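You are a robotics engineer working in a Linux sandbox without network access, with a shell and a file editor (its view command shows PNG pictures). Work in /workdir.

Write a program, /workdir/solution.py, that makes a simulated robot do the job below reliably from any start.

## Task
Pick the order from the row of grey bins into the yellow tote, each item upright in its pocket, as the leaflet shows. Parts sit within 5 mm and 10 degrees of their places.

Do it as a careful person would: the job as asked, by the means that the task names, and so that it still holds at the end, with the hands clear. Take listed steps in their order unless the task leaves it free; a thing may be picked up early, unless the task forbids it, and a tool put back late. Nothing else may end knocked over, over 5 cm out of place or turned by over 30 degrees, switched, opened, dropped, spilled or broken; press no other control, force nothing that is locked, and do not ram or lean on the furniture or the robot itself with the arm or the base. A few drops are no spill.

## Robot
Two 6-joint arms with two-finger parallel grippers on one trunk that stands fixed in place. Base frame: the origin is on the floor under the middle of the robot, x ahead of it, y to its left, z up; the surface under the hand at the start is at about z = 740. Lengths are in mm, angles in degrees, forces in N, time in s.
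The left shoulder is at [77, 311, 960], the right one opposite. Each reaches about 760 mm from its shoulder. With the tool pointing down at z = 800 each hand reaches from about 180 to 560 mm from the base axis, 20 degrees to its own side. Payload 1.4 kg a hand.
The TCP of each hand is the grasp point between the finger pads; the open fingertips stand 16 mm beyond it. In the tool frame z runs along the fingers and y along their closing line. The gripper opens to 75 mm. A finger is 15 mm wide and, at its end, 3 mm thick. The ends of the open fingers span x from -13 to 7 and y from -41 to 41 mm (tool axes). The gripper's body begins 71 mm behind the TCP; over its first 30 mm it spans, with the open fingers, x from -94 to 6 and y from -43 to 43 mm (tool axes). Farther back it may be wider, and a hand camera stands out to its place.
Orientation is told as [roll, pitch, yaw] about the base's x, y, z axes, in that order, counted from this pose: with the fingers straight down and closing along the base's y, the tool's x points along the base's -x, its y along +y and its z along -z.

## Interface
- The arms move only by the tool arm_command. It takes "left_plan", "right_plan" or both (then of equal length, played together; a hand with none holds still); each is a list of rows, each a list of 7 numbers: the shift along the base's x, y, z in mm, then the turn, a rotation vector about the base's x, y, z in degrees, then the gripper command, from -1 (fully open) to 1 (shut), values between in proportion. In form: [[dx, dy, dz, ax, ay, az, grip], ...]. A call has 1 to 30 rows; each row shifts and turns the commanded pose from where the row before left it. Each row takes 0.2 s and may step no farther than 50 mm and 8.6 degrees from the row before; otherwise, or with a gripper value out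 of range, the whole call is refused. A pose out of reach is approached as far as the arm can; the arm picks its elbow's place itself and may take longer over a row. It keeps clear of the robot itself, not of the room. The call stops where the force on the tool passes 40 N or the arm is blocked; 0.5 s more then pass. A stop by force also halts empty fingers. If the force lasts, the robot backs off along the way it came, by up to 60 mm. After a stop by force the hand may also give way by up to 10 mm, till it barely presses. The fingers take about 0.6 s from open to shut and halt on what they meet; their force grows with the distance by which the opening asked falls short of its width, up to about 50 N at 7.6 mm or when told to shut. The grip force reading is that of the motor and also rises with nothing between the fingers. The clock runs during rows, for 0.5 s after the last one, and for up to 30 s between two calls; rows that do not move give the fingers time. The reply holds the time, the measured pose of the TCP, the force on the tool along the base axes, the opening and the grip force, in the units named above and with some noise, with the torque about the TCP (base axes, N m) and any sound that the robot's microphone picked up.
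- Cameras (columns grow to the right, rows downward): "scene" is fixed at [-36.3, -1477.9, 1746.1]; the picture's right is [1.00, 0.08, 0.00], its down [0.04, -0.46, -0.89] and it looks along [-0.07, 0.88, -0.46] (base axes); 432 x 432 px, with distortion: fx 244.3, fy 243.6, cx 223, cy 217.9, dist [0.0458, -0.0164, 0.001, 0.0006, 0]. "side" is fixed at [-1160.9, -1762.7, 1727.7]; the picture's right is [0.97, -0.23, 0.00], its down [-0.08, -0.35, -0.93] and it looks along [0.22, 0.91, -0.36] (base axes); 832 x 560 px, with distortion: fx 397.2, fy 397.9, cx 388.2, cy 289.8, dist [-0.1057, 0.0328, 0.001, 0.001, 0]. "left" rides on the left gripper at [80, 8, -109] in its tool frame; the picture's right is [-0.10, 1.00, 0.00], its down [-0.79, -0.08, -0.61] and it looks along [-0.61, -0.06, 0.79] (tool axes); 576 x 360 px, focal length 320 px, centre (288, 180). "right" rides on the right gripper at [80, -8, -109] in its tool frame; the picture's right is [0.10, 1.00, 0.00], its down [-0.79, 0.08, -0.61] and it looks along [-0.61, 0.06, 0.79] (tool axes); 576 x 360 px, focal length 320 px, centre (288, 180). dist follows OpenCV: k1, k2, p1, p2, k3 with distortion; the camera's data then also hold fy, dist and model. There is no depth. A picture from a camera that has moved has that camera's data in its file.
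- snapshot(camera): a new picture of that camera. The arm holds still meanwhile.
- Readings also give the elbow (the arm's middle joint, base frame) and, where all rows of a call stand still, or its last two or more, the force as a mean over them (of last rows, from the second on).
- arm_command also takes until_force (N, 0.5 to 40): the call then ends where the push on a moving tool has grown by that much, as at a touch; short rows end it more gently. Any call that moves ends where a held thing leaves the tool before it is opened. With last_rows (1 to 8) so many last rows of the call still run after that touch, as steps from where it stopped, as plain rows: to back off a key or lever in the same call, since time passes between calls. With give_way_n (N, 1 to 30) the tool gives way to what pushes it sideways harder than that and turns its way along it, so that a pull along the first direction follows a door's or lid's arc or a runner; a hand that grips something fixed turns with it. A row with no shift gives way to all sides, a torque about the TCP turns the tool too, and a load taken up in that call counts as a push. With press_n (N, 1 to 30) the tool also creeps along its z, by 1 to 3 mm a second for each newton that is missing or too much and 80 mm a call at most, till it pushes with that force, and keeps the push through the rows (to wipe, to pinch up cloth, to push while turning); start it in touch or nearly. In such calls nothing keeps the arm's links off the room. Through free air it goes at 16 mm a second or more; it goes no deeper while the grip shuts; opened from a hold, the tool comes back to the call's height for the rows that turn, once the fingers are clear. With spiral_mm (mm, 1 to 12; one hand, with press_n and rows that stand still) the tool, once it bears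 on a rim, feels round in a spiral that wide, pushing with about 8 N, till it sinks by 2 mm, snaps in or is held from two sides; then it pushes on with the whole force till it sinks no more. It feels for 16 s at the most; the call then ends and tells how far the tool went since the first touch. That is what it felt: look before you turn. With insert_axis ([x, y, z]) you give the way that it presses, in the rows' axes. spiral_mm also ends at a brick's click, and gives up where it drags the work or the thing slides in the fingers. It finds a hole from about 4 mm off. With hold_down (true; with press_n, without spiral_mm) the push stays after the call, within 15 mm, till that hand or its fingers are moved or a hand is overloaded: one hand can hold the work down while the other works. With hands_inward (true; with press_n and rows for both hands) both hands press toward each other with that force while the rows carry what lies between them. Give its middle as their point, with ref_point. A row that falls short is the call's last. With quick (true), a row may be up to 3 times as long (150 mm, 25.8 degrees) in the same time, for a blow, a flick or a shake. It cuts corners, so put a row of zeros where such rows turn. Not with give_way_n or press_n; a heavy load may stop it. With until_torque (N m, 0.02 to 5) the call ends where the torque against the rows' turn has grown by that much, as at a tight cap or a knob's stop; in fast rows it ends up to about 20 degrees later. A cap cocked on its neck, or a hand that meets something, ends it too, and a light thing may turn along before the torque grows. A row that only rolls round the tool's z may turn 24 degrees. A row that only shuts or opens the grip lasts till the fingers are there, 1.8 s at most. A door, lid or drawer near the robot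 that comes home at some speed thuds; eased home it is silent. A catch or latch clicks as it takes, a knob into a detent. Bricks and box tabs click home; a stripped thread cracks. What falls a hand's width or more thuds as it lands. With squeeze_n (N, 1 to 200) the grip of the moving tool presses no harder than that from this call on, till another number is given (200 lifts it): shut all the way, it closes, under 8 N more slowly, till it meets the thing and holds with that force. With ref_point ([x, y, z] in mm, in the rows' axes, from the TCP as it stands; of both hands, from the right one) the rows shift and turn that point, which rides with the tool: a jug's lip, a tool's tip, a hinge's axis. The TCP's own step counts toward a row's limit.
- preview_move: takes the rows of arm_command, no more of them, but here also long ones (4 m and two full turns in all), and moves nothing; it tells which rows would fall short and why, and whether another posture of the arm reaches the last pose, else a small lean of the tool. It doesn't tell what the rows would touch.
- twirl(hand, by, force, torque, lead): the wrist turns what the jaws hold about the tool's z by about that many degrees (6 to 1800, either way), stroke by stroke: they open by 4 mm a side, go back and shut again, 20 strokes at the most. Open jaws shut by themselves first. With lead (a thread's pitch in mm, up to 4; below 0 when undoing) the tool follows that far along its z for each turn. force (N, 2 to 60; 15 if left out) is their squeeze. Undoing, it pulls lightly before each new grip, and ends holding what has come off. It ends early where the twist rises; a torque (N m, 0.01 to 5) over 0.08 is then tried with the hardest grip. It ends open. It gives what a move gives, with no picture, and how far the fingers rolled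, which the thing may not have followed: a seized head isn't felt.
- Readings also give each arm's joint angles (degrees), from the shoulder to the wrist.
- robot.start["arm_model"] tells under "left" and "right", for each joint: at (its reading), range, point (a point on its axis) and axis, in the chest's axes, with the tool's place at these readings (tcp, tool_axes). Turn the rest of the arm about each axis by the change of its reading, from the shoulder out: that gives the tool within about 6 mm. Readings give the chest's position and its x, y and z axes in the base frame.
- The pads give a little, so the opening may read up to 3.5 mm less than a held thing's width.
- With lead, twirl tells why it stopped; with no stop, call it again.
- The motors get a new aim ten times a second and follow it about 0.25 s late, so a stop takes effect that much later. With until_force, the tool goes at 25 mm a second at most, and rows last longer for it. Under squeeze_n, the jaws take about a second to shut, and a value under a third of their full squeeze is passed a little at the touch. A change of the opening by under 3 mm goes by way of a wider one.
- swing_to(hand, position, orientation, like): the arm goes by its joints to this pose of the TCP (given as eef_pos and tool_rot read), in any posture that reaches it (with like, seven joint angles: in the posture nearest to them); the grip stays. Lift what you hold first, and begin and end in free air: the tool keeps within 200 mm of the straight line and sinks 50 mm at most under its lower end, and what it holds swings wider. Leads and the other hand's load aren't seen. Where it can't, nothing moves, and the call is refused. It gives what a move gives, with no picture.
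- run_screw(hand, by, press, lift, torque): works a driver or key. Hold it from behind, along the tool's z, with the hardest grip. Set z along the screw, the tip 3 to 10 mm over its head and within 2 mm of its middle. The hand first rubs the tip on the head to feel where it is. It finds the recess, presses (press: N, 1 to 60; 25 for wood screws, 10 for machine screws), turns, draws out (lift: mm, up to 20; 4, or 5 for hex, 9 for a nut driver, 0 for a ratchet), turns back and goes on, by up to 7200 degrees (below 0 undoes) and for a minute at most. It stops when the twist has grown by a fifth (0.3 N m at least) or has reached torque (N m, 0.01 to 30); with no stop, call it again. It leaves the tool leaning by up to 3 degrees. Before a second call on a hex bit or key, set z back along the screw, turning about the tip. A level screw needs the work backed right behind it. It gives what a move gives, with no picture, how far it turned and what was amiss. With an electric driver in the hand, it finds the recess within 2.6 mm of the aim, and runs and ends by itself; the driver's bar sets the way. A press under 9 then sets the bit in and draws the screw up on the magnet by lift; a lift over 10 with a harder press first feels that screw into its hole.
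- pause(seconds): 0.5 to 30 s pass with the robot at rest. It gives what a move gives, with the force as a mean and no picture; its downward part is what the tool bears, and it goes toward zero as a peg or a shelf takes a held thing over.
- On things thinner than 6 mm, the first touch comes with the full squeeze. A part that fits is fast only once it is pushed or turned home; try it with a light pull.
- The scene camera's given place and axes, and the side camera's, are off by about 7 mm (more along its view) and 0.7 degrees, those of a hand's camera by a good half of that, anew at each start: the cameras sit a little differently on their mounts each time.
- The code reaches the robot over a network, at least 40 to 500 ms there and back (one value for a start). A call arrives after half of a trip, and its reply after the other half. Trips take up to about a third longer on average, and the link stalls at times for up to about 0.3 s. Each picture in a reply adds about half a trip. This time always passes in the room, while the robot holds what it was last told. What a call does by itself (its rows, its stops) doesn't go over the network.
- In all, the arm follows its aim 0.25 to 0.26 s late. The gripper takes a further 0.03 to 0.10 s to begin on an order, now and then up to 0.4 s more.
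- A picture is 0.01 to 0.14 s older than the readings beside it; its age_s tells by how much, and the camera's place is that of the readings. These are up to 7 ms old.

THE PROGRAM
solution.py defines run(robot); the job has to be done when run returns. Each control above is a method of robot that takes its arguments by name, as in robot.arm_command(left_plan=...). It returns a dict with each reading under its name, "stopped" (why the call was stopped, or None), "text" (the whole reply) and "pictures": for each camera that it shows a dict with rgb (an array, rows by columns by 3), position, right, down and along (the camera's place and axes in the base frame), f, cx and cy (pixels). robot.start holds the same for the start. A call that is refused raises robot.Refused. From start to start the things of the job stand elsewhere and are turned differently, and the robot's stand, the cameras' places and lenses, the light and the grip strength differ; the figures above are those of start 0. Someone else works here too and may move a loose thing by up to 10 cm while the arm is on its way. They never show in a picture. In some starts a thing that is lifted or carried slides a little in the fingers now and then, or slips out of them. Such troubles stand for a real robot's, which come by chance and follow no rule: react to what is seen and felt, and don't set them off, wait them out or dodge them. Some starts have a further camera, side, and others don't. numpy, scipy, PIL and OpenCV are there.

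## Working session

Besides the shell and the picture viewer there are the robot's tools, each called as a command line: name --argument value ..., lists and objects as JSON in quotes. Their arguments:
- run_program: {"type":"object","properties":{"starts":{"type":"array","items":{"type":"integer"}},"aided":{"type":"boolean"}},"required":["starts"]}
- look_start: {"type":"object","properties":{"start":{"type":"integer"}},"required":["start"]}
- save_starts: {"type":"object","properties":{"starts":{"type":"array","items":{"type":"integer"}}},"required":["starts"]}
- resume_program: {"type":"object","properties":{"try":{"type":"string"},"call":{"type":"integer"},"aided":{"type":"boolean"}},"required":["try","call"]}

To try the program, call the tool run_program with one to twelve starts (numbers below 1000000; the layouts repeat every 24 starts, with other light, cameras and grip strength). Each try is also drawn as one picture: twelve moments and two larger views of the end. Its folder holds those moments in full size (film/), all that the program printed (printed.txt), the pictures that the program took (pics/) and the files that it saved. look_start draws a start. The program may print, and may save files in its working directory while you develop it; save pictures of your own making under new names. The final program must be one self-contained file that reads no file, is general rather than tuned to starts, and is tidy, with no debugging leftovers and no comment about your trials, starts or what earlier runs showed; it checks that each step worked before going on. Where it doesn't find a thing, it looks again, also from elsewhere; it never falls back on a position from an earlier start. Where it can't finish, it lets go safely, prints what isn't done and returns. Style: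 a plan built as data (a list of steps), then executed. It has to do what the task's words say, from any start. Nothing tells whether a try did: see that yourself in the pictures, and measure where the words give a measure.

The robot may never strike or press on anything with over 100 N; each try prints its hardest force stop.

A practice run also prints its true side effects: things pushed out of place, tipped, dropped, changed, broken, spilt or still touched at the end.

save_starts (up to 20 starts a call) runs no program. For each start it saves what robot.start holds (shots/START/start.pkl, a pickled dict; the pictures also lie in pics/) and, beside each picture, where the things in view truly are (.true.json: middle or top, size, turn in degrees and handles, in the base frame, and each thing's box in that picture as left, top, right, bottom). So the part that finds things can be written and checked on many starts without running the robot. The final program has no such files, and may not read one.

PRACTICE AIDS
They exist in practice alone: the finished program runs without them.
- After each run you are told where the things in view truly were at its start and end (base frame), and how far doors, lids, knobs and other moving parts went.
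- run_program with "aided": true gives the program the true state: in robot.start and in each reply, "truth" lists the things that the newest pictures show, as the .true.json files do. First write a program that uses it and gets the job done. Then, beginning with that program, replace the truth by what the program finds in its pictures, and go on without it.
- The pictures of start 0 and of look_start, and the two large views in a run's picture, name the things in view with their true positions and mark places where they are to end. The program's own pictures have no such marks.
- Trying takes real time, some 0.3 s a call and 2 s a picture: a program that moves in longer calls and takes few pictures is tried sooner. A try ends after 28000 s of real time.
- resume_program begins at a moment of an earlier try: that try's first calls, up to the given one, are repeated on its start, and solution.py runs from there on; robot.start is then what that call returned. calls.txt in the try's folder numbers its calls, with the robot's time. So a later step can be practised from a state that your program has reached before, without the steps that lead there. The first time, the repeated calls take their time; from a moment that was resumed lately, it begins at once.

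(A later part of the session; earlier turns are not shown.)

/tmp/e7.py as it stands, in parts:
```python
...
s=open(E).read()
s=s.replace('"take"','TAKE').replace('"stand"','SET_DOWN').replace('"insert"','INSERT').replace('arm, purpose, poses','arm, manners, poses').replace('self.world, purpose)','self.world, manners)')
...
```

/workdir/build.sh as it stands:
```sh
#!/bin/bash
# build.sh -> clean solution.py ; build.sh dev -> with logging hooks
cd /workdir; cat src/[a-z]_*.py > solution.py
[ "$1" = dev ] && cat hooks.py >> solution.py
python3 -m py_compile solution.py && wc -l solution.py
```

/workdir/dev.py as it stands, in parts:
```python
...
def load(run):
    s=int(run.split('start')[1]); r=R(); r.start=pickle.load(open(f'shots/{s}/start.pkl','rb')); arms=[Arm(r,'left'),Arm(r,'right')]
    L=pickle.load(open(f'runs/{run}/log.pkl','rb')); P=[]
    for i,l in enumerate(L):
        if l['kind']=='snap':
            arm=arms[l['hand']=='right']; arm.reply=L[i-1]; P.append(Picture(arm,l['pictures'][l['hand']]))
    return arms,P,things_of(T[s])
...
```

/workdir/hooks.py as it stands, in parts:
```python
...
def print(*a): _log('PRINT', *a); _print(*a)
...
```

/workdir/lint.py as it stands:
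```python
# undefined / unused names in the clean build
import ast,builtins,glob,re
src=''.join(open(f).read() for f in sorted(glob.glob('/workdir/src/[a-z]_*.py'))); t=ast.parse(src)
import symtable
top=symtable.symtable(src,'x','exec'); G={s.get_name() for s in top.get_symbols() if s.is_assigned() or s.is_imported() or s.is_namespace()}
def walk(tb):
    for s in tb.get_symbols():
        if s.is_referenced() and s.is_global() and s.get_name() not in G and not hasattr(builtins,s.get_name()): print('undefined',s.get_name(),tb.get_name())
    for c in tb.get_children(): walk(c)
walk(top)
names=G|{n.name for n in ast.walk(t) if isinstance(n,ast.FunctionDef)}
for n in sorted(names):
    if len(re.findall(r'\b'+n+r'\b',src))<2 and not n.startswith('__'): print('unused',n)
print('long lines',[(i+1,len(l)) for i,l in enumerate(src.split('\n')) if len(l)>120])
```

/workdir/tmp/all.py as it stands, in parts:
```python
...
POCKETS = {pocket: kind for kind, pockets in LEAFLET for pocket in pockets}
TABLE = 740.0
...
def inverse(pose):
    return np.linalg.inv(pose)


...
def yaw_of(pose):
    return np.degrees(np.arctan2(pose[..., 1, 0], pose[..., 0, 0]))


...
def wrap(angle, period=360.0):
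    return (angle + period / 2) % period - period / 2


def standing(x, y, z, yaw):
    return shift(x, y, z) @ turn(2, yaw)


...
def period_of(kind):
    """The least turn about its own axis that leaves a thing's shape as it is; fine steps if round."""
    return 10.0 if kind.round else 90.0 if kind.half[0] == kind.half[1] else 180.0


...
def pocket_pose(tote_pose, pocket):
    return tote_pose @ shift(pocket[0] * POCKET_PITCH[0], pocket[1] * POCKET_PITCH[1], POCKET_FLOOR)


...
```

run_program --starts '[79,82,83,85,86,88,90,91,92,93,94,95]' --aided true

```text
start 79: the program ran to its end; ended at 910 s after 502 calls; force stops 0; side effects: none; picture: runs/031_start79/film.png
truly, at the start (base frame, mm): order tote middle [651.0, 91.0, 762.0], turned -89.0 degrees; mint tin middle [371.0, 36.0, 787.0], turned -100.0 degrees; mint tin middle [434.0, -51.0, 787.0], turned -127.0 degrees; vitamin jar middle [575.0, 514.0, 783.0], turned -158.0 degrees; crayon box middle [608.0, -121.0, 786.0], turned -4.0 degrees; crayon box middle [521.0, -433.0, 786.0], turned 61.0 degrees; vitamin jar middle [332.0, 368.0, 783.0], turned -66.0 degrees; vitamin jar middle [668.0, 373.0, 783.0], turned -76.0 degrees; mint tin middle [440.0, 33.0, 787.0], turned -44.0 degrees; fairy light box middle [456.0, 241.0, 789.0], turned -180.0 degrees; fairy light box middle [397.0, 169.0, 789.0], turned -90.0 degrees; bulb box middle [464.0, 172.0, 783.0], turned -88.0 degrees; second pick bin middle [431.0, 215.0, 772.0], turned -90.0 degrees; liquorice tin middle [366.0, -50.0, 787.0], turned -139.0 degrees; third pick bin middle [403.0, -6.0, 772.0], turned -92.0 degrees; first pick bin middle [428.0, 440.0, 772.0], turned -90.0 degrees
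truly, at the end (base frame, mm): order tote middle [616.0, 91.0, 762.0], turned -89.0 degrees; mint tin middle [659.0, 92.0, 789.0], turned -83.0 degrees; mint tin middle [570.0, 229.0, 789.0], turned -146.0 degrees; vitamin jar middle [657.0, 230.0, 789.0], turned 155.0 degrees; crayon box middle [572.0, 20.0, 792.0], turned -89.0 degrees; crayon box middle [573.0, -50.0, 792.0], turned 91.0 degrees; vitamin jar middle [571.0, 91.0, 789.0], turned -83.0 degrees; vitamin jar middle [658.0, 162.0, 789.0], turned -89.0 degrees; mint tin middle [571.0, 159.0, 789.0], turned -88.0 degrees; fairy light box middle [658.0, 22.0, 791.0], turned -179.0 degrees; fairy light box middle [659.0, -46.0, 791.0], turned -89.0 degrees; zinc jar middle [393.0, 481.0, 787.0], turned -70.0 degrees; first pick bin middle [428.0, 440.0, 772.0], turned -90.0 degrees; chalk box middle [461.0, -295.0, 786.0], turned -86.0 degrees; fourth pick bin middle [428.0, -250.0, 772.0], turned -90.0 degrees; second pick bin middle [431.0, 215.0, 772.0], turned -90.0 degrees
put mint tin 2 into its pocket: the mint tin is not where it was seen

start 82: the program ran to its end; ended at 764 s after 451 calls; force stops 0; side effects: none; picture: runs/031_start82/film.png
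truly, at the start (base frame, mm): order tote middle [595.0, 23.0, 762.0], turned 92.0 degrees; mint tin middle [292.0, -39.0, 783.0], turned 170.0 degrees; mint tin middle [422.0, -161.0, 787.0], turned -124.0 degrees; vitamin jar middle [403.0, 271.0, 787.0], turned -39.0 degrees; crayon box middle [378.0, -293.0, 790.0], turned -150.0 degrees; crayon box middle [553.0, -311.0, 786.0], turned -10.0 degrees; vitamin jar middle [659.0, 260.0, 783.0], turned -87.0 degrees; vitamin jar middle [511.0, 399.0, 783.0], turned 96.0 degrees; mint tin middle [676.0, -229.0, 783.0], turned 169.0 degrees; fairy light box middle [379.0, 158.0, 789.0], turned -125.0 degrees; fairy light box middle [341.0, 61.0, 789.0], turned -89.0 degrees; liquorice tin middle [354.0, -164.0, 787.0], turned -136.0 degrees; zinc jar middle [373.0, 400.0, 787.0], turned -90.0 degrees; third pick bin middle [389.0, -118.0, 772.0], turned -89.0 degrees; first pick bin middle [391.0, 350.0, 772.0], turned -110.0 degrees; fourth pick bin middle [361.0, -345.0, 772.0], turned -89.0 degrees
truly, at the end (base frame, mm): order tote middle [595.0, 23.0, 762.0], turned 92.0 degrees; mint tin middle [550.0, 23.0, 789.0], turned -77.0 degrees; mint tin middle [640.0, -44.0, 789.0], turned -116.0 degrees; vitamin jar middle [554.0, -115.0, 789.0], turned -52.0 degrees; crayon box middle [634.0, 161.0, 792.0], turned -88.0 degrees; crayon box middle [636.0, 94.0, 792.0], turned 92.0 degrees; vitamin jar middle [636.0, 25.0, 789.0], turned -108.0 degrees; vitamin jar middle [552.0, -47.0, 789.0], turned 96.0 degrees; mint tin middle [640.0, -115.0, 789.0], turned -173.0 degrees; fairy light box middle [551.0, 91.0, 791.0], turned 1.0 degrees; fairy light box middle [546.0, 162.0, 791.0], turned -88.0 degrees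; zinc jar middle [372.0, 400.0, 787.0], turned -90.0 degrees; chalk box middle [395.0, -389.0, 786.0], turned -85.0 degrees; fourth pick bin middle [361.0, -345.0, 772.0], turned -89.0 degrees; first pick bin middle [391.0, 350.0, 772.0], turned -110.0 degrees; liquorice tin middle [354.0, -164.0, 787.0], turned -136.0 degrees

start 83: the program ran to its end; ended at 756 s after 454 calls; force stops 0; side effects: none; picture: runs/031_start83/film.png
truly, at the start (base frame, mm): order tote middle [612.0, -3.0, 762.0], turned -95.0 degrees; mint tin middle [345.0, -71.0, 787.0], turned -102.0 degrees; mint tin middle [405.0, -177.0, 787.0], turned -3.0 degrees; vitamin jar middle [568.0, 268.0, 783.0], turned -17.0 degrees; crayon box middle [614.0, -286.0, 786.0], turned 137.0 degrees; crayon box middle [401.0, -462.0, 786.0], turned 5.0 degrees; vitamin jar middle [481.0, 274.0, 783.0], turned 27.0 degrees; vitamin jar middle [335.0, 320.0, 787.0], turned 12.0 degrees; mint tin middle [533.0, -239.0, 783.0], turned 66.0 degrees; fairy light box middle [390.0, 136.0, 789.0], turned -58.0 degrees; fairy light box middle [343.0, 64.0, 789.0], turned -90.0 degrees; liquorice tin middle [337.0, -157.0, 787.0], turned -141.0 degrees; bulb box middle [411.0, 67.0, 783.0], turned -88.0 degrees; second pick bin middle [378.0, 110.0, 772.0], turned -90.0 degrees; fourth pick bin middle [359.0, -353.0, 772.0], turned -85.0 degrees; chalk box middle [396.0, -394.0, 786.0], turned -81.0 degrees
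truly, at the end (base frame, mm): order tote middle [612.0, -3.0, 762.0], turned -95.0 degrees; mint tin middle [654.0, -6.0, 789.0], turned -93.0 degrees; mint tin middle [575.0, 67.0, 789.0], turned 13.0 degrees; vitamin jar middle [569.0, 0.0, 789.0], turned -45.0 degrees; crayon box middle [562.0, -69.0, 792.0], turned -95.0 degrees; crayon box middle [556.0, -139.0, 792.0], turned 85.0 degrees; vitamin jar middle [659.0, 61.0, 789.0], turned 37.0 degrees; vitamin jar middle [665.0, 131.0, 789.0], turned -12.0 degrees; mint tin middle [580.0, 137.0, 789.0], turned 95.0 degrees; fairy light box middle [641.0, -145.0, 791.0], turned -95.0 degrees; fairy light box middle [647.0, -77.0, 791.0], turned -95.0 degrees; zinc jar middle [333.0, 392.0, 787.0], turned -77.0 degrees; chalk box middle [396.0, -394.0, 786.0], turned -81.0 degrees; fourth pick bin middle [359.0, -353.0, 772.0], turned -85.0 degrees; first pick bin middle [362.0, 347.0, 772.0], turned -97.0 degrees; liquorice tin middle [337.0, -157.0, 787.0], turned -141.0 degrees

start 85: the program ran to its end; ended at 980 s after 574 calls; force stops 0; side effects: none; picture: runs/031_start85/film.png
truly, at the start (base frame, mm): order tote middle [592.0, -33.0, 762.0], turned 89.0 degrees; mint tin middle [321.0, 51.0, 787.0], turned -97.0 degrees; mint tin middle [389.0, -32.0, 787.0], turned -123.0 degrees; vitamin jar middle [398.0, 439.0, 787.0], turned -89.0 degrees; crayon box middle [399.0, -393.0, 786.0], turned 79.0 degrees; crayon box middle [341.0, -170.0, 790.0], turned 166.0 degrees; vitamin jar middle [576.0, 333.0, 783.0], turned -93.0 degrees; vitamin jar middle [578.0, 461.0, 783.0], turned -144.0 degrees; mint tin middle [390.0, 53.0, 787.0], turned -41.0 degrees; fairy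 light box middle [364.0, 285.0, 789.0], turned -100.0 degrees; fairy light box middle [435.0, 299.0, 789.0], turned -97.0 degrees; liquorice tin middle [321.0, -35.0, 787.0], turned -136.0 degrees; third pick bin middle [356.0, 11.0, 772.0], turned -89.0 degrees; zinc jar middle [335.0, 530.0, 787.0], turned -74.0 degrees; fourth pick bin middle [378.0, -200.0, 772.0], turned -90.0 degrees; chalk box middle [411.0, -245.0, 786.0], turned -86.0 degrees
truly, at the end (base frame, mm): order tote middle [592.0, -33.0, 762.0], turned 89.0 degrees; mint tin middle [549.0, -34.0, 789.0], turned -40.0 degrees; mint tin middle [630.0, -173.0, 789.0], turned -161.0 degrees; vitamin jar middle [546.0, -100.0, 789.0], turned -132.0 degrees; crayon box middle [635.0, 33.0, 792.0], turned 90.0 degrees; crayon box middle [637.0, 104.0, 792.0], turned -92.0 degrees; vitamin jar middle [545.0, -168.0, 789.0], turned -82.0 degrees; vitamin jar middle [634.0, -33.0, 789.0], turned 145.0 degrees; mint tin middle [632.0, -103.0, 789.0], turned -29.0 degrees; fairy light box middle [551.0, 106.0, 791.0], turned -92.0 degrees; fairy light box middle [549.0, 38.0, 791.0], turned -92.0 degrees; first pick bin middle [366.0, 486.0, 772.0], turned -94.0 degrees; chalk box middle [411.0, -245.0, 786.0], turned -86.0 degrees; second pick bin middle [390.0, 238.0, 772.0], turned -99.0 degrees; fourth pick bin middle [378.0, -200.0, 772.0], turned -90.0 degrees; bulb box middle [415.0, 191.0, 783.0], turned -97.0 degrees
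put vitamin jar 2 into its pocket: the vitamin jar slipped out of the fingers
put mint tin 2 into its pocket: the mint tin is not where it was seen

start 86: the program ran to its end; ended at 724 s after 459 calls; force stops 0; side effects: none; picture: runs/031_start86/film.png
truly, at the start (base frame, mm): order tote middle [589.0, 133.0, 762.0], turned -93.0 degrees; mint tin middle [535.0, -215.0, 783.0], turned 44.0 degrees; mint tin middle [405.0, -61.0, 787.0], turned -119.0 degrees; vitamin jar middle [541.0, 476.0, 783.0], turned -179.0 degrees; crayon box middle [342.0, -262.0, 790.0], turned 54.0 degrees; crayon box middle [489.0, -437.0, 786.0], turned -40.0 degrees; vitamin jar middle [406.0, 397.0, 787.0], turned 23.0 degrees; vitamin jar middle [673.0, 404.0, 783.0], turned 56.0 degrees; mint tin middle [324.0, 45.0, 787.0], turned -111.0 degrees; fairy light box middle [327.0, 270.0, 789.0], turned -94.0 degrees; fairy light box middle [320.0, 183.0, 789.0], turned -94.0 degrees; bulb box middle [388.0, 182.0, 783.0], turned -91.0 degrees; second pick bin middle [357.0, 226.0, 772.0], turned -93.0 degrees; chalk box middle [411.0, -294.0, 786.0], turned -86.0 degrees; fourth pick bin middle [378.0, -250.0, 772.0], turned -90.0 degrees; third pick bin middle [368.0, -20.0, 772.0], turned -84.0 degrees
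truly, at the end (base frame, mm): order tote middle [589.0, 133.0, 762.0], turned -93.0 degrees; mint tin middle [553.0, 274.0, 789.0], turned 51.0 degrees; mint tin middle [630.0, 131.0, 789.0], turned -136.0 degrees; vitamin jar middle [638.0, 267.0, 789.0], turned 141.0 degrees; crayon box middle [543.0, 66.0, 792.0], turned 87.0 degrees; vitamin jar middle [545.0, 135.0, 789.0], turned 13.0 degrees; vitamin jar middle [634.0, 198.0, 789.0], turned 54.0 degrees; mint tin middle [548.0, 205.0, 789.0], turned -74.0 degrees; fairy light box middle [627.0, 61.0, 791.0], turned -94.0 degrees; fairy light box middle [623.0, -6.0, 791.0], turned -3.0 degrees; zinc jar middle [344.0, 506.0, 787.0], turned -69.0 degrees; first pick bin middle [379.0, 466.0, 772.0], turned -89.0 degrees; chalk box middle [411.0, -294.0, 786.0], turned -86.0 degrees; fourth pick bin middle [378.0, -250.0, 772.0], turned -90.0 degrees; second pick bin middle [357.0, 226.0, 772.0], turned -93.0 degrees; balm middle [400.0, -775.0, 771.0], turned -90.0 degrees
put vitamin jar 3 into its pocket: the vitamin jar is not where it was seen

start 88: the program ran to its end; ended at 662 s after 375 calls; force stops 0; side effects: none; picture: runs/031_start88/film.png
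truly, at the start (base frame, mm): order tote middle [587.0, 64.0, 762.0], turned -95.0 degrees; mint tin middle [639.0, -209.0, 783.0], turned 0.0 degrees; mint tin middle [323.0, -38.0, 787.0], turned 70.0 degrees; vitamin jar middle [647.0, 321.0, 783.0], turned 54.0 degrees; crayon box middle [448.0, -303.0, 790.0], turned -104.0 degrees; crayon box middle [333.0, -285.0, 786.0], turned -83.0 degrees; vitamin jar middle [556.0, 518.0, 783.0], turned -167.0 degrees; vitamin jar middle [333.0, 319.0, 787.0], turned 111.0 degrees; mint tin middle [404.0, -61.0, 787.0], turned -157.0 degrees; fairy light box middle [360.0, 205.0, 789.0], turned 76.0 degrees; fairy light box middle [342.0, 124.0, 789.0], turned -86.0 degrees; bulb box middle [409.0, 133.0, 783.0], turned -83.0 degrees; second pick bin middle [373.0, 173.0, 772.0], turned -85.0 degrees; chalk box middle [494.0, -400.0, 786.0], turned -98.0 degrees; fourth pick bin middle [471.0, -350.0, 772.0], turned -102.0 degrees; first pick bin middle [378.0, 390.0, 772.0], turned -90.0 degrees
truly, at the end (base frame, mm): order tote middle [587.0, 64.0, 762.0], turned -95.0 degrees; mint tin middle [551.0, 136.0, 789.0], turned 73.0 degrees; mint tin middle [556.0, 207.0, 789.0], turned 25.0 degrees; vitamin jar middle [641.0, 197.0, 789.0], turned 18.0 degrees; crayon box middle [532.0, -70.0, 792.0], turned -95.0 degrees; crayon box middle [536.0, -1.0, 792.0], turned -96.0 degrees; vitamin jar middle [636.0, 128.0, 789.0], turned -164.0 degrees; vitamin jar middle [542.0, 69.0, 789.0], turned 39.0 degrees; mint tin middle [628.0, 61.0, 789.0], turned -165.0 degrees; fairy light box middle [621.0, -9.0, 791.0], turned 84.0 degrees; fairy light box middle [615.0, -77.0, 791.0], turned -96.0 degrees; zinc jar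 middle [343.0, 431.0, 787.0], turned -70.0 degrees; first pick bin middle [378.0, 390.0, 772.0], turned -90.0 degrees; chalk box middle [494.0, -400.0, 786.0], turned -98.0 degrees; fourth pick bin middle [471.0, -350.0, 772.0], turned -102.0 degrees; second pick bin middle [373.0, 173.0, 772.0], turned -85.0 degrees

start 90: the program ran to its end; ended at 720 s after 396 calls; force stops 0; side effects: none; picture: runs/031_start90/film.png
truly, at the start (base frame, mm): order tote middle [503.0, -90.0, 762.0], turned -93.0 degrees; mint tin middle [238.0, -147.0, 787.0], turned -92.0 degrees; mint tin middle [312.0, -225.0, 787.0], turned -119.0 degrees; vitamin jar middle [284.0, 244.0, 787.0], turned 11.0 degrees; crayon box middle [353.0, -510.0, 790.0], turned 175.0 degrees; crayon box middle [363.0, -334.0, 786.0], turned 23.0 degrees; vitamin jar middle [440.0, 450.0, 783.0], turned -19.0 degrees; vitamin jar middle [475.0, 327.0, 783.0], turned 45.0 degrees; mint tin middle [307.0, -141.0, 787.0], turned -37.0 degrees; fairy light box middle [474.0, 151.0, 785.0], turned 156.0 degrees; fairy light box middle [297.0, 102.0, 789.0], turned -18.0 degrees; liquorice tin middle [245.0, -232.0, 787.0], turned -132.0 degrees; zinc jar middle [259.0, 317.0, 787.0], turned -67.0 degrees; third pick bin middle [276.0, -184.0, 772.0], turned -85.0 degrees; first pick bin middle [295.0, 277.0, 772.0], turned -88.0 degrees; bulb box middle [307.0, 5.0, 783.0], turned -93.0 degrees
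truly, at the end (base frame, mm): order tote middle [503.0, -90.0, 762.0], turned -93.0 degrees; mint tin middle [467.0, 51.0, 789.0], turned -142.0 degrees; mint tin middle [463.0, -21.0, 789.0], turned -44.0 degrees; vitamin jar middle [548.0, -25.0, 789.0], turned 3.0 degrees; crayon box middle [453.0, -226.0, 792.0], turned -93.0 degrees; crayon box middle [458.0, -156.0, 792.0], turned 87.0 degrees; vitamin jar middle [460.0, -88.0, 789.0], turned -88.0 degrees; vitamin jar middle [552.0, 47.0, 789.0], turned 4.0 degrees; mint tin middle [544.0, -93.0, 789.0], turned 28.0 degrees; fairy light box middle [541.0, -160.0, 791.0], turned 87.0 degrees; fairy light box middle [539.0, -230.0, 791.0], turned -3.0 degrees; chalk box middle [419.0, -521.0, 786.0], turned -81.0 degrees; fourth pick bin middle [383.0, -480.0, 772.0], turned -85.0 degrees; zinc jar middle [259.0, 317.0, 787.0], turned -67.0 degrees; first pick bin middle [295.0, 277.0, 772.0], turned -88.0 degrees; liquorice tin middle [245.0, -232.0, 787.0], turned -132.0 degrees

start 91: the program ran to its end; ended at 751 s after 438 calls; force stops 0; side effects: none; picture: runs/031_start91/film.png
truly, at the start (base frame, mm): order tote middle [593.0, 105.0, 762.0], turned 98.0 degrees; mint tin middle [341.0, 25.0, 787.0], turned 175.0 degrees; mint tin middle [419.0, -59.0, 787.0], turned -125.0 degrees; vitamin jar middle [494.0, 515.0, 783.0], turned -111.0 degrees; crayon box middle [355.0, -256.0, 790.0], turned -16.0 degrees; crayon box middle [503.0, -207.0, 786.0], turned -20.0 degrees; vitamin jar middle [338.0, 382.0, 787.0], turned -91.0 degrees; vitamin jar middle [425.0, 587.0, 783.0], turned -7.0 degrees; mint tin middle [423.0, 26.0, 787.0], turned -43.0 degrees;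 fairy light box middle [386.0, 234.0, 789.0], turned 109.0 degrees; fairy light box middle [541.0, 373.0, 785.0], turned 144.0 degrees; liquorice tin middle [352.0, -59.0, 787.0], turned -137.0 degrees; zinc jar middle [333.0, 468.0, 787.0], turned -67.0 degrees; third pick bin middle [387.0, -14.0, 772.0], turned -90.0 degrees; first pick bin middle [369.0, 428.0, 772.0], turned -87.0 degrees; bulb box middle [399.0, 164.0, 783.0], turned -84.0 degrees
truly, at the end (base frame, mm): order tote middle [593.0, 105.0, 762.0], turned 98.0 degrees; mint tin middle [550.0, 100.0, 789.0], turned 117.0 degrees; mint tin middle [644.0, 40.0, 789.0], turned -123.0 degrees; vitamin jar middle [634.0, 110.0, 789.0], turned -165.0 degrees; crayon box middle [616.0, 245.0, 792.0], turned 97.0 degrees; crayon box middle [625.0, 178.0, 792.0], turned 98.0 degrees; vitamin jar middle [558.0, 30.0, 789.0], turned -146.0 degrees; vitamin jar middle [568.0, -37.0, 789.0], turned -65.0 degrees; mint tin middle [655.0, -27.0, 789.0], turned -16.0 degrees; fairy light box middle [531.0, 236.0, 791.0], turned 8.0 degrees; fairy light box middle [539.0, 166.0, 791.0], turned 98.0 degrees; first pick bin middle [369.0, 428.0, 772.0], turned -87.0 degrees; chalk box middle [405.0, -326.0, 786.0], turned -88.0 degrees; fourth pick bin middle [374.0, -281.0, 772.0], turned -92.0 degrees; second pick bin middle [363.0, 204.0, 772.0], turned -86.0 degrees; bulb box middle [399.0, 164.0, 783.0], turned -84.0 degrees

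start 92: the program ran to its end; ended at 688 s after 388 calls; force stops 0; side effects: none; picture: runs/031_start92/film.png
truly, at the start (base frame, mm): order tote middle [588.0, 45.0, 762.0], turned -89.0 degrees; mint tin middle [415.0, -91.0, 787.0], turned 118.0 degrees; mint tin middle [581.0, -191.0, 783.0], turned -71.0 degrees; vitamin jar middle [565.0, 282.0, 783.0], turned -163.0 degrees; crayon box middle [327.0, -277.0, 790.0], turned -87.0 degrees; crayon box middle [331.0, -363.0, 790.0], turned -89.0 degrees; vitamin jar middle [359.0, 400.0, 787.0], turned -93.0 degrees; vitamin jar middle [646.0, 320.0, 783.0], turned -39.0 degrees; mint tin middle [487.0, -251.0, 783.0], turned 4.0 degrees; fairy light box middle [439.0, 221.0, 789.0], turned 29.0 degrees; fairy light box middle [370.0, 132.0, 789.0], turned -11.0 degrees; zinc jar middle [356.0, 486.0, 787.0], turned -69.0 degrees; chalk box middle [399.0, -357.0, 786.0], turned -81.0 degrees; fourth pick bin middle [363.0, -316.0, 772.0], turned -85.0 degrees; first pick bin middle [391.0, 445.0, 772.0], turned -89.0 degrees; liquorice tin middle [333.0, -97.0, 787.0], turned -137.0 degrees
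truly, at the end (base frame, mm): order tote middle [588.0, 45.0, 762.0], turned -89.0 degrees; mint tin middle [629.0, 45.0, 789.0], turned 114.0 degrees; mint tin middle [543.0, 114.0, 789.0], turned -47.0 degrees; vitamin jar middle [628.0, 183.0, 789.0], turned -176.0 degrees; crayon box middle [547.0, -94.0, 792.0], turned -89.0 degrees; crayon box middle [544.0, -23.0, 792.0], turned -89.0 degrees; vitamin jar middle [544.0, 44.0, 789.0], turned -145.0 degrees; vitamin jar middle [629.0, 115.0, 789.0], turned -62.0 degrees; mint tin middle [542.0, 181.0, 789.0], turned 17.0 degrees; fairy light box middle [630.0, -22.0, 791.0], turned 1.0 degrees; fairy light box middle [631.0, -91.0, 791.0], turned 1.0 degrees; chalk box middle [399.0, -357.0, 786.0], turned -81.0 degrees; first pick bin middle [391.0, 445.0, 772.0], turned -89.0 degrees; fourth pick bin middle [363.0, -316.0, 772.0], turned -85.0 degrees; second pick bin middle [400.0, 161.0, 772.0], turned -91.0 degrees; liquorice tin middle [333.0, -97.0, 787.0], turned -137.0 degrees

start 93: the program ran to its end; ended at 761 s after 459 calls; force stops 0; side effects: none; picture: runs/031_start93/film.png
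truly, at the start (base frame, mm): order tote middle [641.0, 74.0, 762.0], turned 81.0 degrees; mint tin middle [393.0, -27.0, 787.0], turned -98.0 degrees; mint tin middle [459.0, -112.0, 787.0], turned -124.0 degrees; vitamin jar middle [655.0, 384.0, 783.0], turned -51.0 degrees; crayon box middle [467.0, -307.0, 790.0], turned -134.0 degrees; crayon box middle [538.0, -305.0, 790.0], turned -10.0 degrees; vitamin jar middle [439.0, 337.0, 787.0], turned -159.0 degrees; vitamin jar middle [573.0, 526.0, 783.0], turned -42.0 degrees; mint tin middle [462.0, -27.0, 787.0], turned -42.0 degrees; fairy light box middle [426.0, 222.0, 789.0], turned -179.0 degrees; fairy light box middle [570.0, 323.0, 785.0], turned -72.0 degrees; zinc jar middle [400.0, 431.0, 787.0], turned -70.0 degrees; first pick bin middle [435.0, 390.0, 772.0], turned -90.0 degrees; chalk box middle [532.0, -369.0, 786.0], turned -97.0 degrees; fourth pick bin middle [508.0, -319.0, 772.0], turned -100.0 degrees; liquorice tin middle [392.0, -113.0, 787.0], turned -137.0 degrees
truly, at the end (base frame, mm): order tote middle [641.0, 74.0, 762.0], turned 81.0 degrees; mint tin middle [660.0, -69.0, 789.0], turned -97.0 degrees; mint tin middle [671.0, -2.0, 789.0], turned -128.0 degrees; vitamin jar middle [586.0, 13.0, 789.0], turned -65.0 degrees; crayon box middle [693.0, 134.0, 792.0], turned -99.0 degrees; crayon box middle [704.0, 204.0, 792.0], turned 81.0 degrees; vitamin jar middle [575.0, -54.0, 789.0], turned 91.0 degrees; vitamin jar middle [682.0, 68.0, 789.0], turned -62.0 degrees; mint tin middle [598.0, 82.0, 789.0], turned -38.0 degrees; fairy light box middle [608.0, 148.0, 791.0], turned -99.0 degrees; fairy light box middle [619.0, 217.0, 791.0], turned -99.0 degrees; zinc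 jar middle [400.0, 431.0, 787.0], turned -70.0 degrees; first pick bin middle [435.0, 390.0, 772.0], turned -90.0 degrees; chalk box middle [532.0, -369.0, 786.0], turned -97.0 degrees; fourth pick bin middle [508.0, -319.0, 772.0], turned -100.0 degrees; second pick bin middle [410.0, 153.0, 772.0], turned -94.0 degrees

start 94: the program ran to its end; ended at 682 s after 411 calls; force stops 0; side effects: none; picture: runs/031_start94/film.png
truly, at the start (base frame, mm): order tote middle [608.0, 91.0, 762.0], turned -82.0 degrees; mint tin middle [327.0, 6.0, 787.0], turned -99.0 degrees; mint tin middle [391.0, -80.0, 787.0], turned -126.0 degrees; vitamin jar middle [504.0, 589.0, 783.0], turned 177.0 degrees; crayon box middle [346.0, -208.0, 790.0], turned -92.0 degrees; crayon box middle [509.0, -457.0, 786.0], turned -23.0 degrees; vitamin jar middle [408.0, 612.0, 783.0], turned 58.0 degrees; mint tin middle [406.0, 23.0, 787.0], turned 48.0 degrees; fairy light box middle [365.0, 201.0, 789.0], turned -151.0 degrees; fairy light box middle [611.0, 350.0, 785.0], turned -57.0 degrees; chalk box middle [411.0, -294.0, 786.0], turned -86.0 degrees; fourth pick bin middle [378.0, -250.0, 772.0], turned -90.0 degrees; second pick bin middle [396.0, 204.0, 772.0], turned -89.0 degrees; bulb box middle [430.0, 161.0, 783.0], turned -87.0 degrees; zinc jar middle [343.0, 481.0, 787.0], turned -70.0 degrees; first pick bin middle [378.0, 440.0, 772.0], turned -90.0 degrees
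truly, at the end (base frame, mm): order tote middle [608.0, 91.0, 762.0], turned -82.0 degrees; mint tin middle [649.0, 97.0, 789.0], turned -76.0 degrees; mint tin middle [557.0, 154.0, 789.0], turned -131.0 degrees; vitamin jar middle [631.0, 233.0, 789.0], turned 143.0 degrees; vitamin jar middle [641.0, 165.0, 789.0], turned 17.0 degrees; vitamin jar middle [565.0, 87.0, 789.0], turned 92.0 degrees; mint tin middle [547.0, 221.0, 789.0], turned 78.0 degrees; fairy light box middle [667.0, -42.0, 791.0], turned -173.0 degrees; fairy light box middle [658.0, 30.0, 791.0], turned 8.0 degrees; first pick bin middle [378.0, 440.0, 772.0], turned -90.0 degrees; chalk box middle [411.0, -294.0, 786.0], turned -86.0 degrees; fourth pick bin middle [378.0, -250.0, 772.0], turned -90.0 degrees; second pick bin middle [396.0, 204.0, 772.0], turned -89.0 degrees; balm middle [400.0, -775.0, 771.0], turned -90.0 degrees

start 95: the program ran to its end; ended at 667 s after 397 calls; force stops 0; side effects: none; picture: runs/031_start95/film.png
truly, at the start (base frame, mm): order tote middle [604.0, 20.0, 762.0], turned -99.0 degrees; mint tin middle [370.0, -8.0, 787.0], turned 102.0 degrees; mint tin middle [417.0, -105.0, 787.0], turned -125.0 degrees; vitamin jar middle [351.0, 346.0, 787.0], turned 113.0 degrees; crayon box middle [459.0, -312.0, 790.0], turned -122.0 degrees; crayon box middle [496.0, -217.0, 786.0], turned 142.0 degrees; vitamin jar middle [586.0, 314.0, 783.0], turned 12.0 degrees; vitamin jar middle [394.0, 441.0, 787.0], turned -128.0 degrees; mint tin middle [283.0, -30.0, 783.0], turned 2.0 degrees; fairy light box middle [496.0, 352.0, 785.0], turned -9.0 degrees; fairy light box middle [343.0, 128.0, 789.0], turned -93.0 degrees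; liquorice tin middle [349.0, -106.0, 787.0], turned -137.0 degrees; third pick bin middle [384.0, -61.0, 772.0], turned -90.0 degrees; bulb box middle [411.0, 129.0, 783.0], turned -90.0 degrees; second pick bin middle [379.0, 173.0, 772.0], turned -92.0 degrees; first pick bin middle [363.0, 395.0, 772.0], turned -85.0 degrees
truly, at the end (base frame, mm): order tote middle [604.0, 20.0, 762.0], turned -99.0 degrees; mint tin middle [645.0, 15.0, 789.0], turned 156.0 degrees; mint tin middle [570.0, 95.0, 789.0], turned -131.0 degrees; vitamin jar middle [560.0, 28.0, 789.0], turned 26.0 degrees; crayon box middle [551.0, -43.0, 792.0], turned -99.0 degrees; crayon box middle [541.0, -111.0, 792.0], turned -99.0 degrees; vitamin jar middle [656.0, 84.0, 789.0], turned -51.0 degrees; vitamin jar middle [666.0, 150.0, 789.0], turned -150.0 degrees; mint tin middle [581.0, 163.0, 789.0], turned -10.0 degrees; fairy light box middle [635.0, -53.0, 791.0], turned -9.0 degrees; fairy light box middle [623.0, -123.0, 791.0], turned -99.0 degrees; zinc jar middle [325.0, 433.0, 787.0], turned -64.0 degrees; first pick bin middle [363.0, 395.0, 772.0], turned -85.0 degrees; fourth pick bin middle [482.0, -375.0, 772.0], turned -72.0 degrees; chalk box middle [527.0, -407.0, 786.0], turned -68.0 degrees; second pick bin middle [379.0, 173.0, 772.0], turned -92.0 degrees
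```

```bash
cd /workdir && cat > pockets.py <<'EOF'
# pockets.py NNN : for aided runs, the last true pose seen in each pocket, as errors from the pocket
import dev
from dev import *
for d in sorted(glob.glob(f'runs/{sys.argv[1]}_*'),key=lambda s:int(s.split('start')[1])):
    rec=pickle.load(open(d+'/rec.pkl','rb'))['rec']; tote=None; got={}
    for r in rec:
        for t in r['truth']:
            if t['name']=='order tote': tote=standing(*t['centre'][:2],TABLE,t['yaw'])
        for t in r['truth']:
            for pk,k in POCKETS.items():
                if tote is not None and t['name']==k.name:
                    e=(inverse(pocket_pose(tote,pk))@[*t['centre'],1])[:3]-(0,0,k.height/2)
                    if np.linalg.norm(e)<20: got[pk]=(np.linalg.norm(e),t['tilt'],0 if k.round else abs(wrap(t['yaw']-yaw_of(tote),period_of(k))))
    print(d[5:],len(got),'worst mm/tilt/yaw',np.max(list(got.values()),0))
EOF
python3 pockets.py 031; python3 judge.py 031 | cut -c1-150;  grep SLID runs/031_*/log.txt | cut -c10-
```

```text
031_start79 10 worst mm/tilt/yaw [3.3 0.  0. ]
031_start82 10 worst mm/tilt/yaw [3.2 0.  1. ]
031_start83 10 worst mm/tilt/yaw [2.5 0.  0. ]
031_start85 10 worst mm/tilt/yaw [2.9 0.  1. ]
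031_start86 10 worst mm/tilt/yaw [3.2 0.  1. ]
031_start88 10 worst mm/tilt/yaw [2.9 0.  1. ]
031_start90 10 worst mm/tilt/yaw [2.3 0.  0. ]
031_start91 10 worst mm/tilt/yaw [2.9 0.  1. ]
031_start92 10 worst mm/tilt/yaw [2.8 0.  0. ]
031_start93 10 worst mm/tilt/yaw [2.5 0.  0. ]
031_start94 10 worst mm/tilt/yaw [3.6 0.  1. ]
031_start95 10 worst mm/tilt/yaw [2.9 0.  0. ]
== 031_start79 [502   910] end cpu 79.9138517 in 10 asides 0 shots 3 short 6 stops 5
   [316   584] PRINT put mint tin 2 into its pocket: the mint tin is not where it was seen
   moved: pic 21 call 103  order tote [616.0, 91.0, 762.0] -89.0 tilt 0
   moved: pic 53 call 312  mint tin [434.0, -21.0, 787.0] -127.0 tilt 0
== 031_start82 [451   764] end cpu 64.0218153 in 10 asides 2 shots 2 short 7 stops 7
   moved: pic 66 call 368  crayon box [396.0, -96.0, 790.0] 45.0 tilt 0
   moved: pic 75 call 425  crayon box [372.0, 129.0, 790.0] -120.0 tilt 0
== 031_start83 [454   756] end cpu 61.3854388 in 10 asides 1 shots 2 short 11 stops 5
   [412   682] insert False cpu 1.9
   moved: pic 77 call 426  crayon box [467.0, -269.0, 786.0] 15.0 tilt 0
== 031_start85 [574   980] end cpu 120.815942 in 10 asides 1 shots 3 short 11 stops 6
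   [125   199] PRINT put vitamin jar 2 into its pocket: the vitamin jar slipped out of the fingers
   [381   670] PRINT put mint tin 2 into its pocket: the mint tin is not where it was seen
   moved: pic 28 call 128  vitamin jar [641.0, 334.0, 762.0] -91.0 tilt 90
   moved: pic 52 call 228  vitamin jar [542.0, 331.0, 762.0] 9.0 tilt 90
   moved: pic 77 call 378  mint tin [396.0, 30.0, 787.0] -99.0 tilt 0
== 031_start86 [459   724] end cpu 66.8427828 in 10 asides 0 shots 0 short 10 stops 6
   [157   226] PRINT put vitamin jar 3 into its pocket: the vitamin jar is not where it was seen
   moved: pic 32 call 154  vitamin jar [407.0, 470.0, 787.0] 25.0 tilt 0
== 031_start88 [375   662] end cpu 52.4481359 in 10 asides 0 shots 0 short 1 stops 2
== 031_start90 [396   720] end cpu 73.8677739 in 10 asides 0 shots 0 short 3 stops 1
== 031_start91 [438   751] end cpu 65.0729349 in 10 asides 1 shots 0 short 8 stops 3
   moved: pic 65 call 368  crayon box [493.0, -147.0, 786.0] 30.0 tilt 0
== 031_start92 [388   688] end cpu 55.9358295 in 10 asides 0 shots 2 short 5 stops 4
== 031_start93 [459   761] end cpu 64.8356375 in 10 asides 2 shots 2 short 7 stops 5
   moved: pic 67 call 367  crayon box [445.0, -46.0, 790.0] 60.0 tilt 0
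   moved: pic 76 call 425  crayon box [391.0, -221.0, 786.0] -135.0 tilt 0
== 031_start94 [411   682] end cpu 56.5855836 in 10 asides 0 shots 4 short 6 stops 4
== 031_start95 [397   667] end cpu 52.4985609 in 10 asides 0 shots 1 short 5 stops 2
start82/log.txt:[318   521]   SLID pic 58 match 0.76 tilt 5 [ 4.5  0.6 -5.6  0.4 -0.9 -0.1]
start83/log.txt:[189   295]   SLID pic 38 match 0.97 tilt 3 [ 6.4 -0.7 -6.5 -0.4 -3.3  0.2]
start83/log.txt:[379   633]   SLID pic 68 match 0.87 tilt 6 [-25.    0.1  11.    0.1  27.   -0.2]
start83/log.txt:[412   682]   SLID pic 74 match 0.89 tilt 3 [ -0.5   7.5 -22.7   4.5   0.4   0.8]
start93/log.txt:[291   484]   SLID pic 54 match 0.67 tilt 5 [12.2 -0.1 -6.7 -0.3  0.2  0.2]
```

View /workdir/runs/030_start89/film.png

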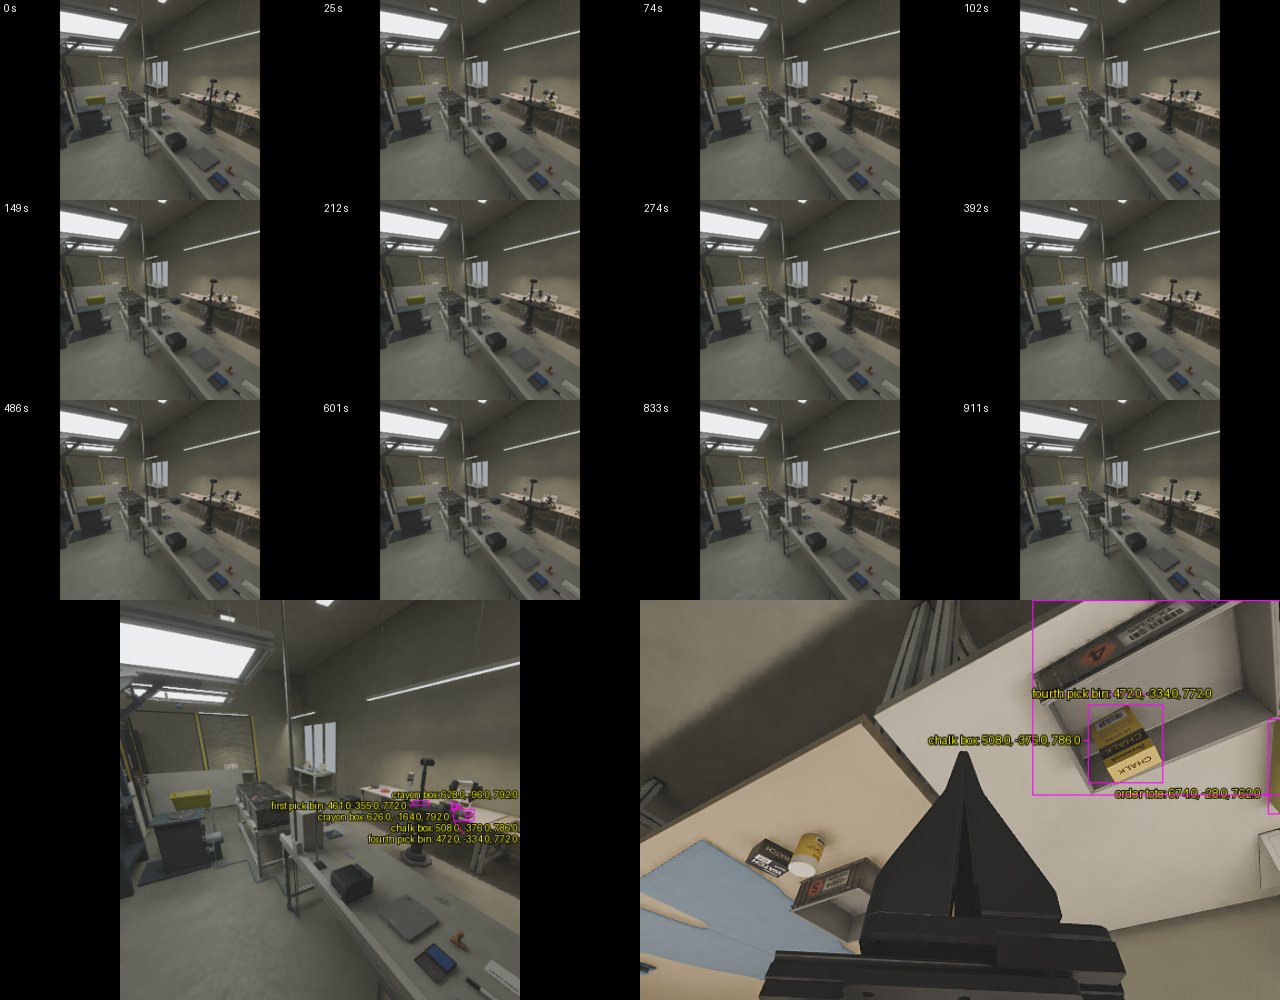

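```bash
cd /workdir && ./build.sh && wc -l solution.py && python3 -c "import ast;ast.parse(open('solution.py').read())" && grep -n -i -E "truth|hook|open\(|pickle|\.pkl|imwrite|\.save|import " solution.py; python3 lint.py; ls runs | tail -5
```

```text
1914 solution.py
1914 solution.py
10:from collections import namedtuple
11:from dataclasses import dataclass
12:from itertools import cycle
14:import cv2
15:import numpy as np
16:from scipy import ndimage
17:from scipy.optimize import least_squares, linear_sum_assignment
18:from scipy.spatial.transform import Rotation, Slerp
1320:HOOK_PLAY = 3.0
1629:    def hook_for(self, arm, box, way, places, depth):
1633:        inside = HOOK_PLAY + depth * np.tan(np.radians(lean)) + BIN_WALL - box.kind.half[1]
1648:        hooks = [self.hook_for(arm, box, way, places, depth) for arm in arms]
1649:        if way < 5 or any(np.isinf(hook.cost) for hook in hooks):
1652:        for arm, hook in zip(arms, hooks):
1653:            arm.opening = hook.opening
1654:            arm.travel(shift(z=HOVER + depth) @ hook.tool)
1655:            arm.settle(shift(z=depth + 6) @ hook.tool)
1656:            if arm.feel_to(shift(z=-2.0) @ hook.tool) > 10:
1658:        goals = [shift(-way - HOOK_PLAY) @ arm.pose for arm in arms]
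unused run
long lines []
031_start91
031_start92
031_start93
031_start94
031_start95
```

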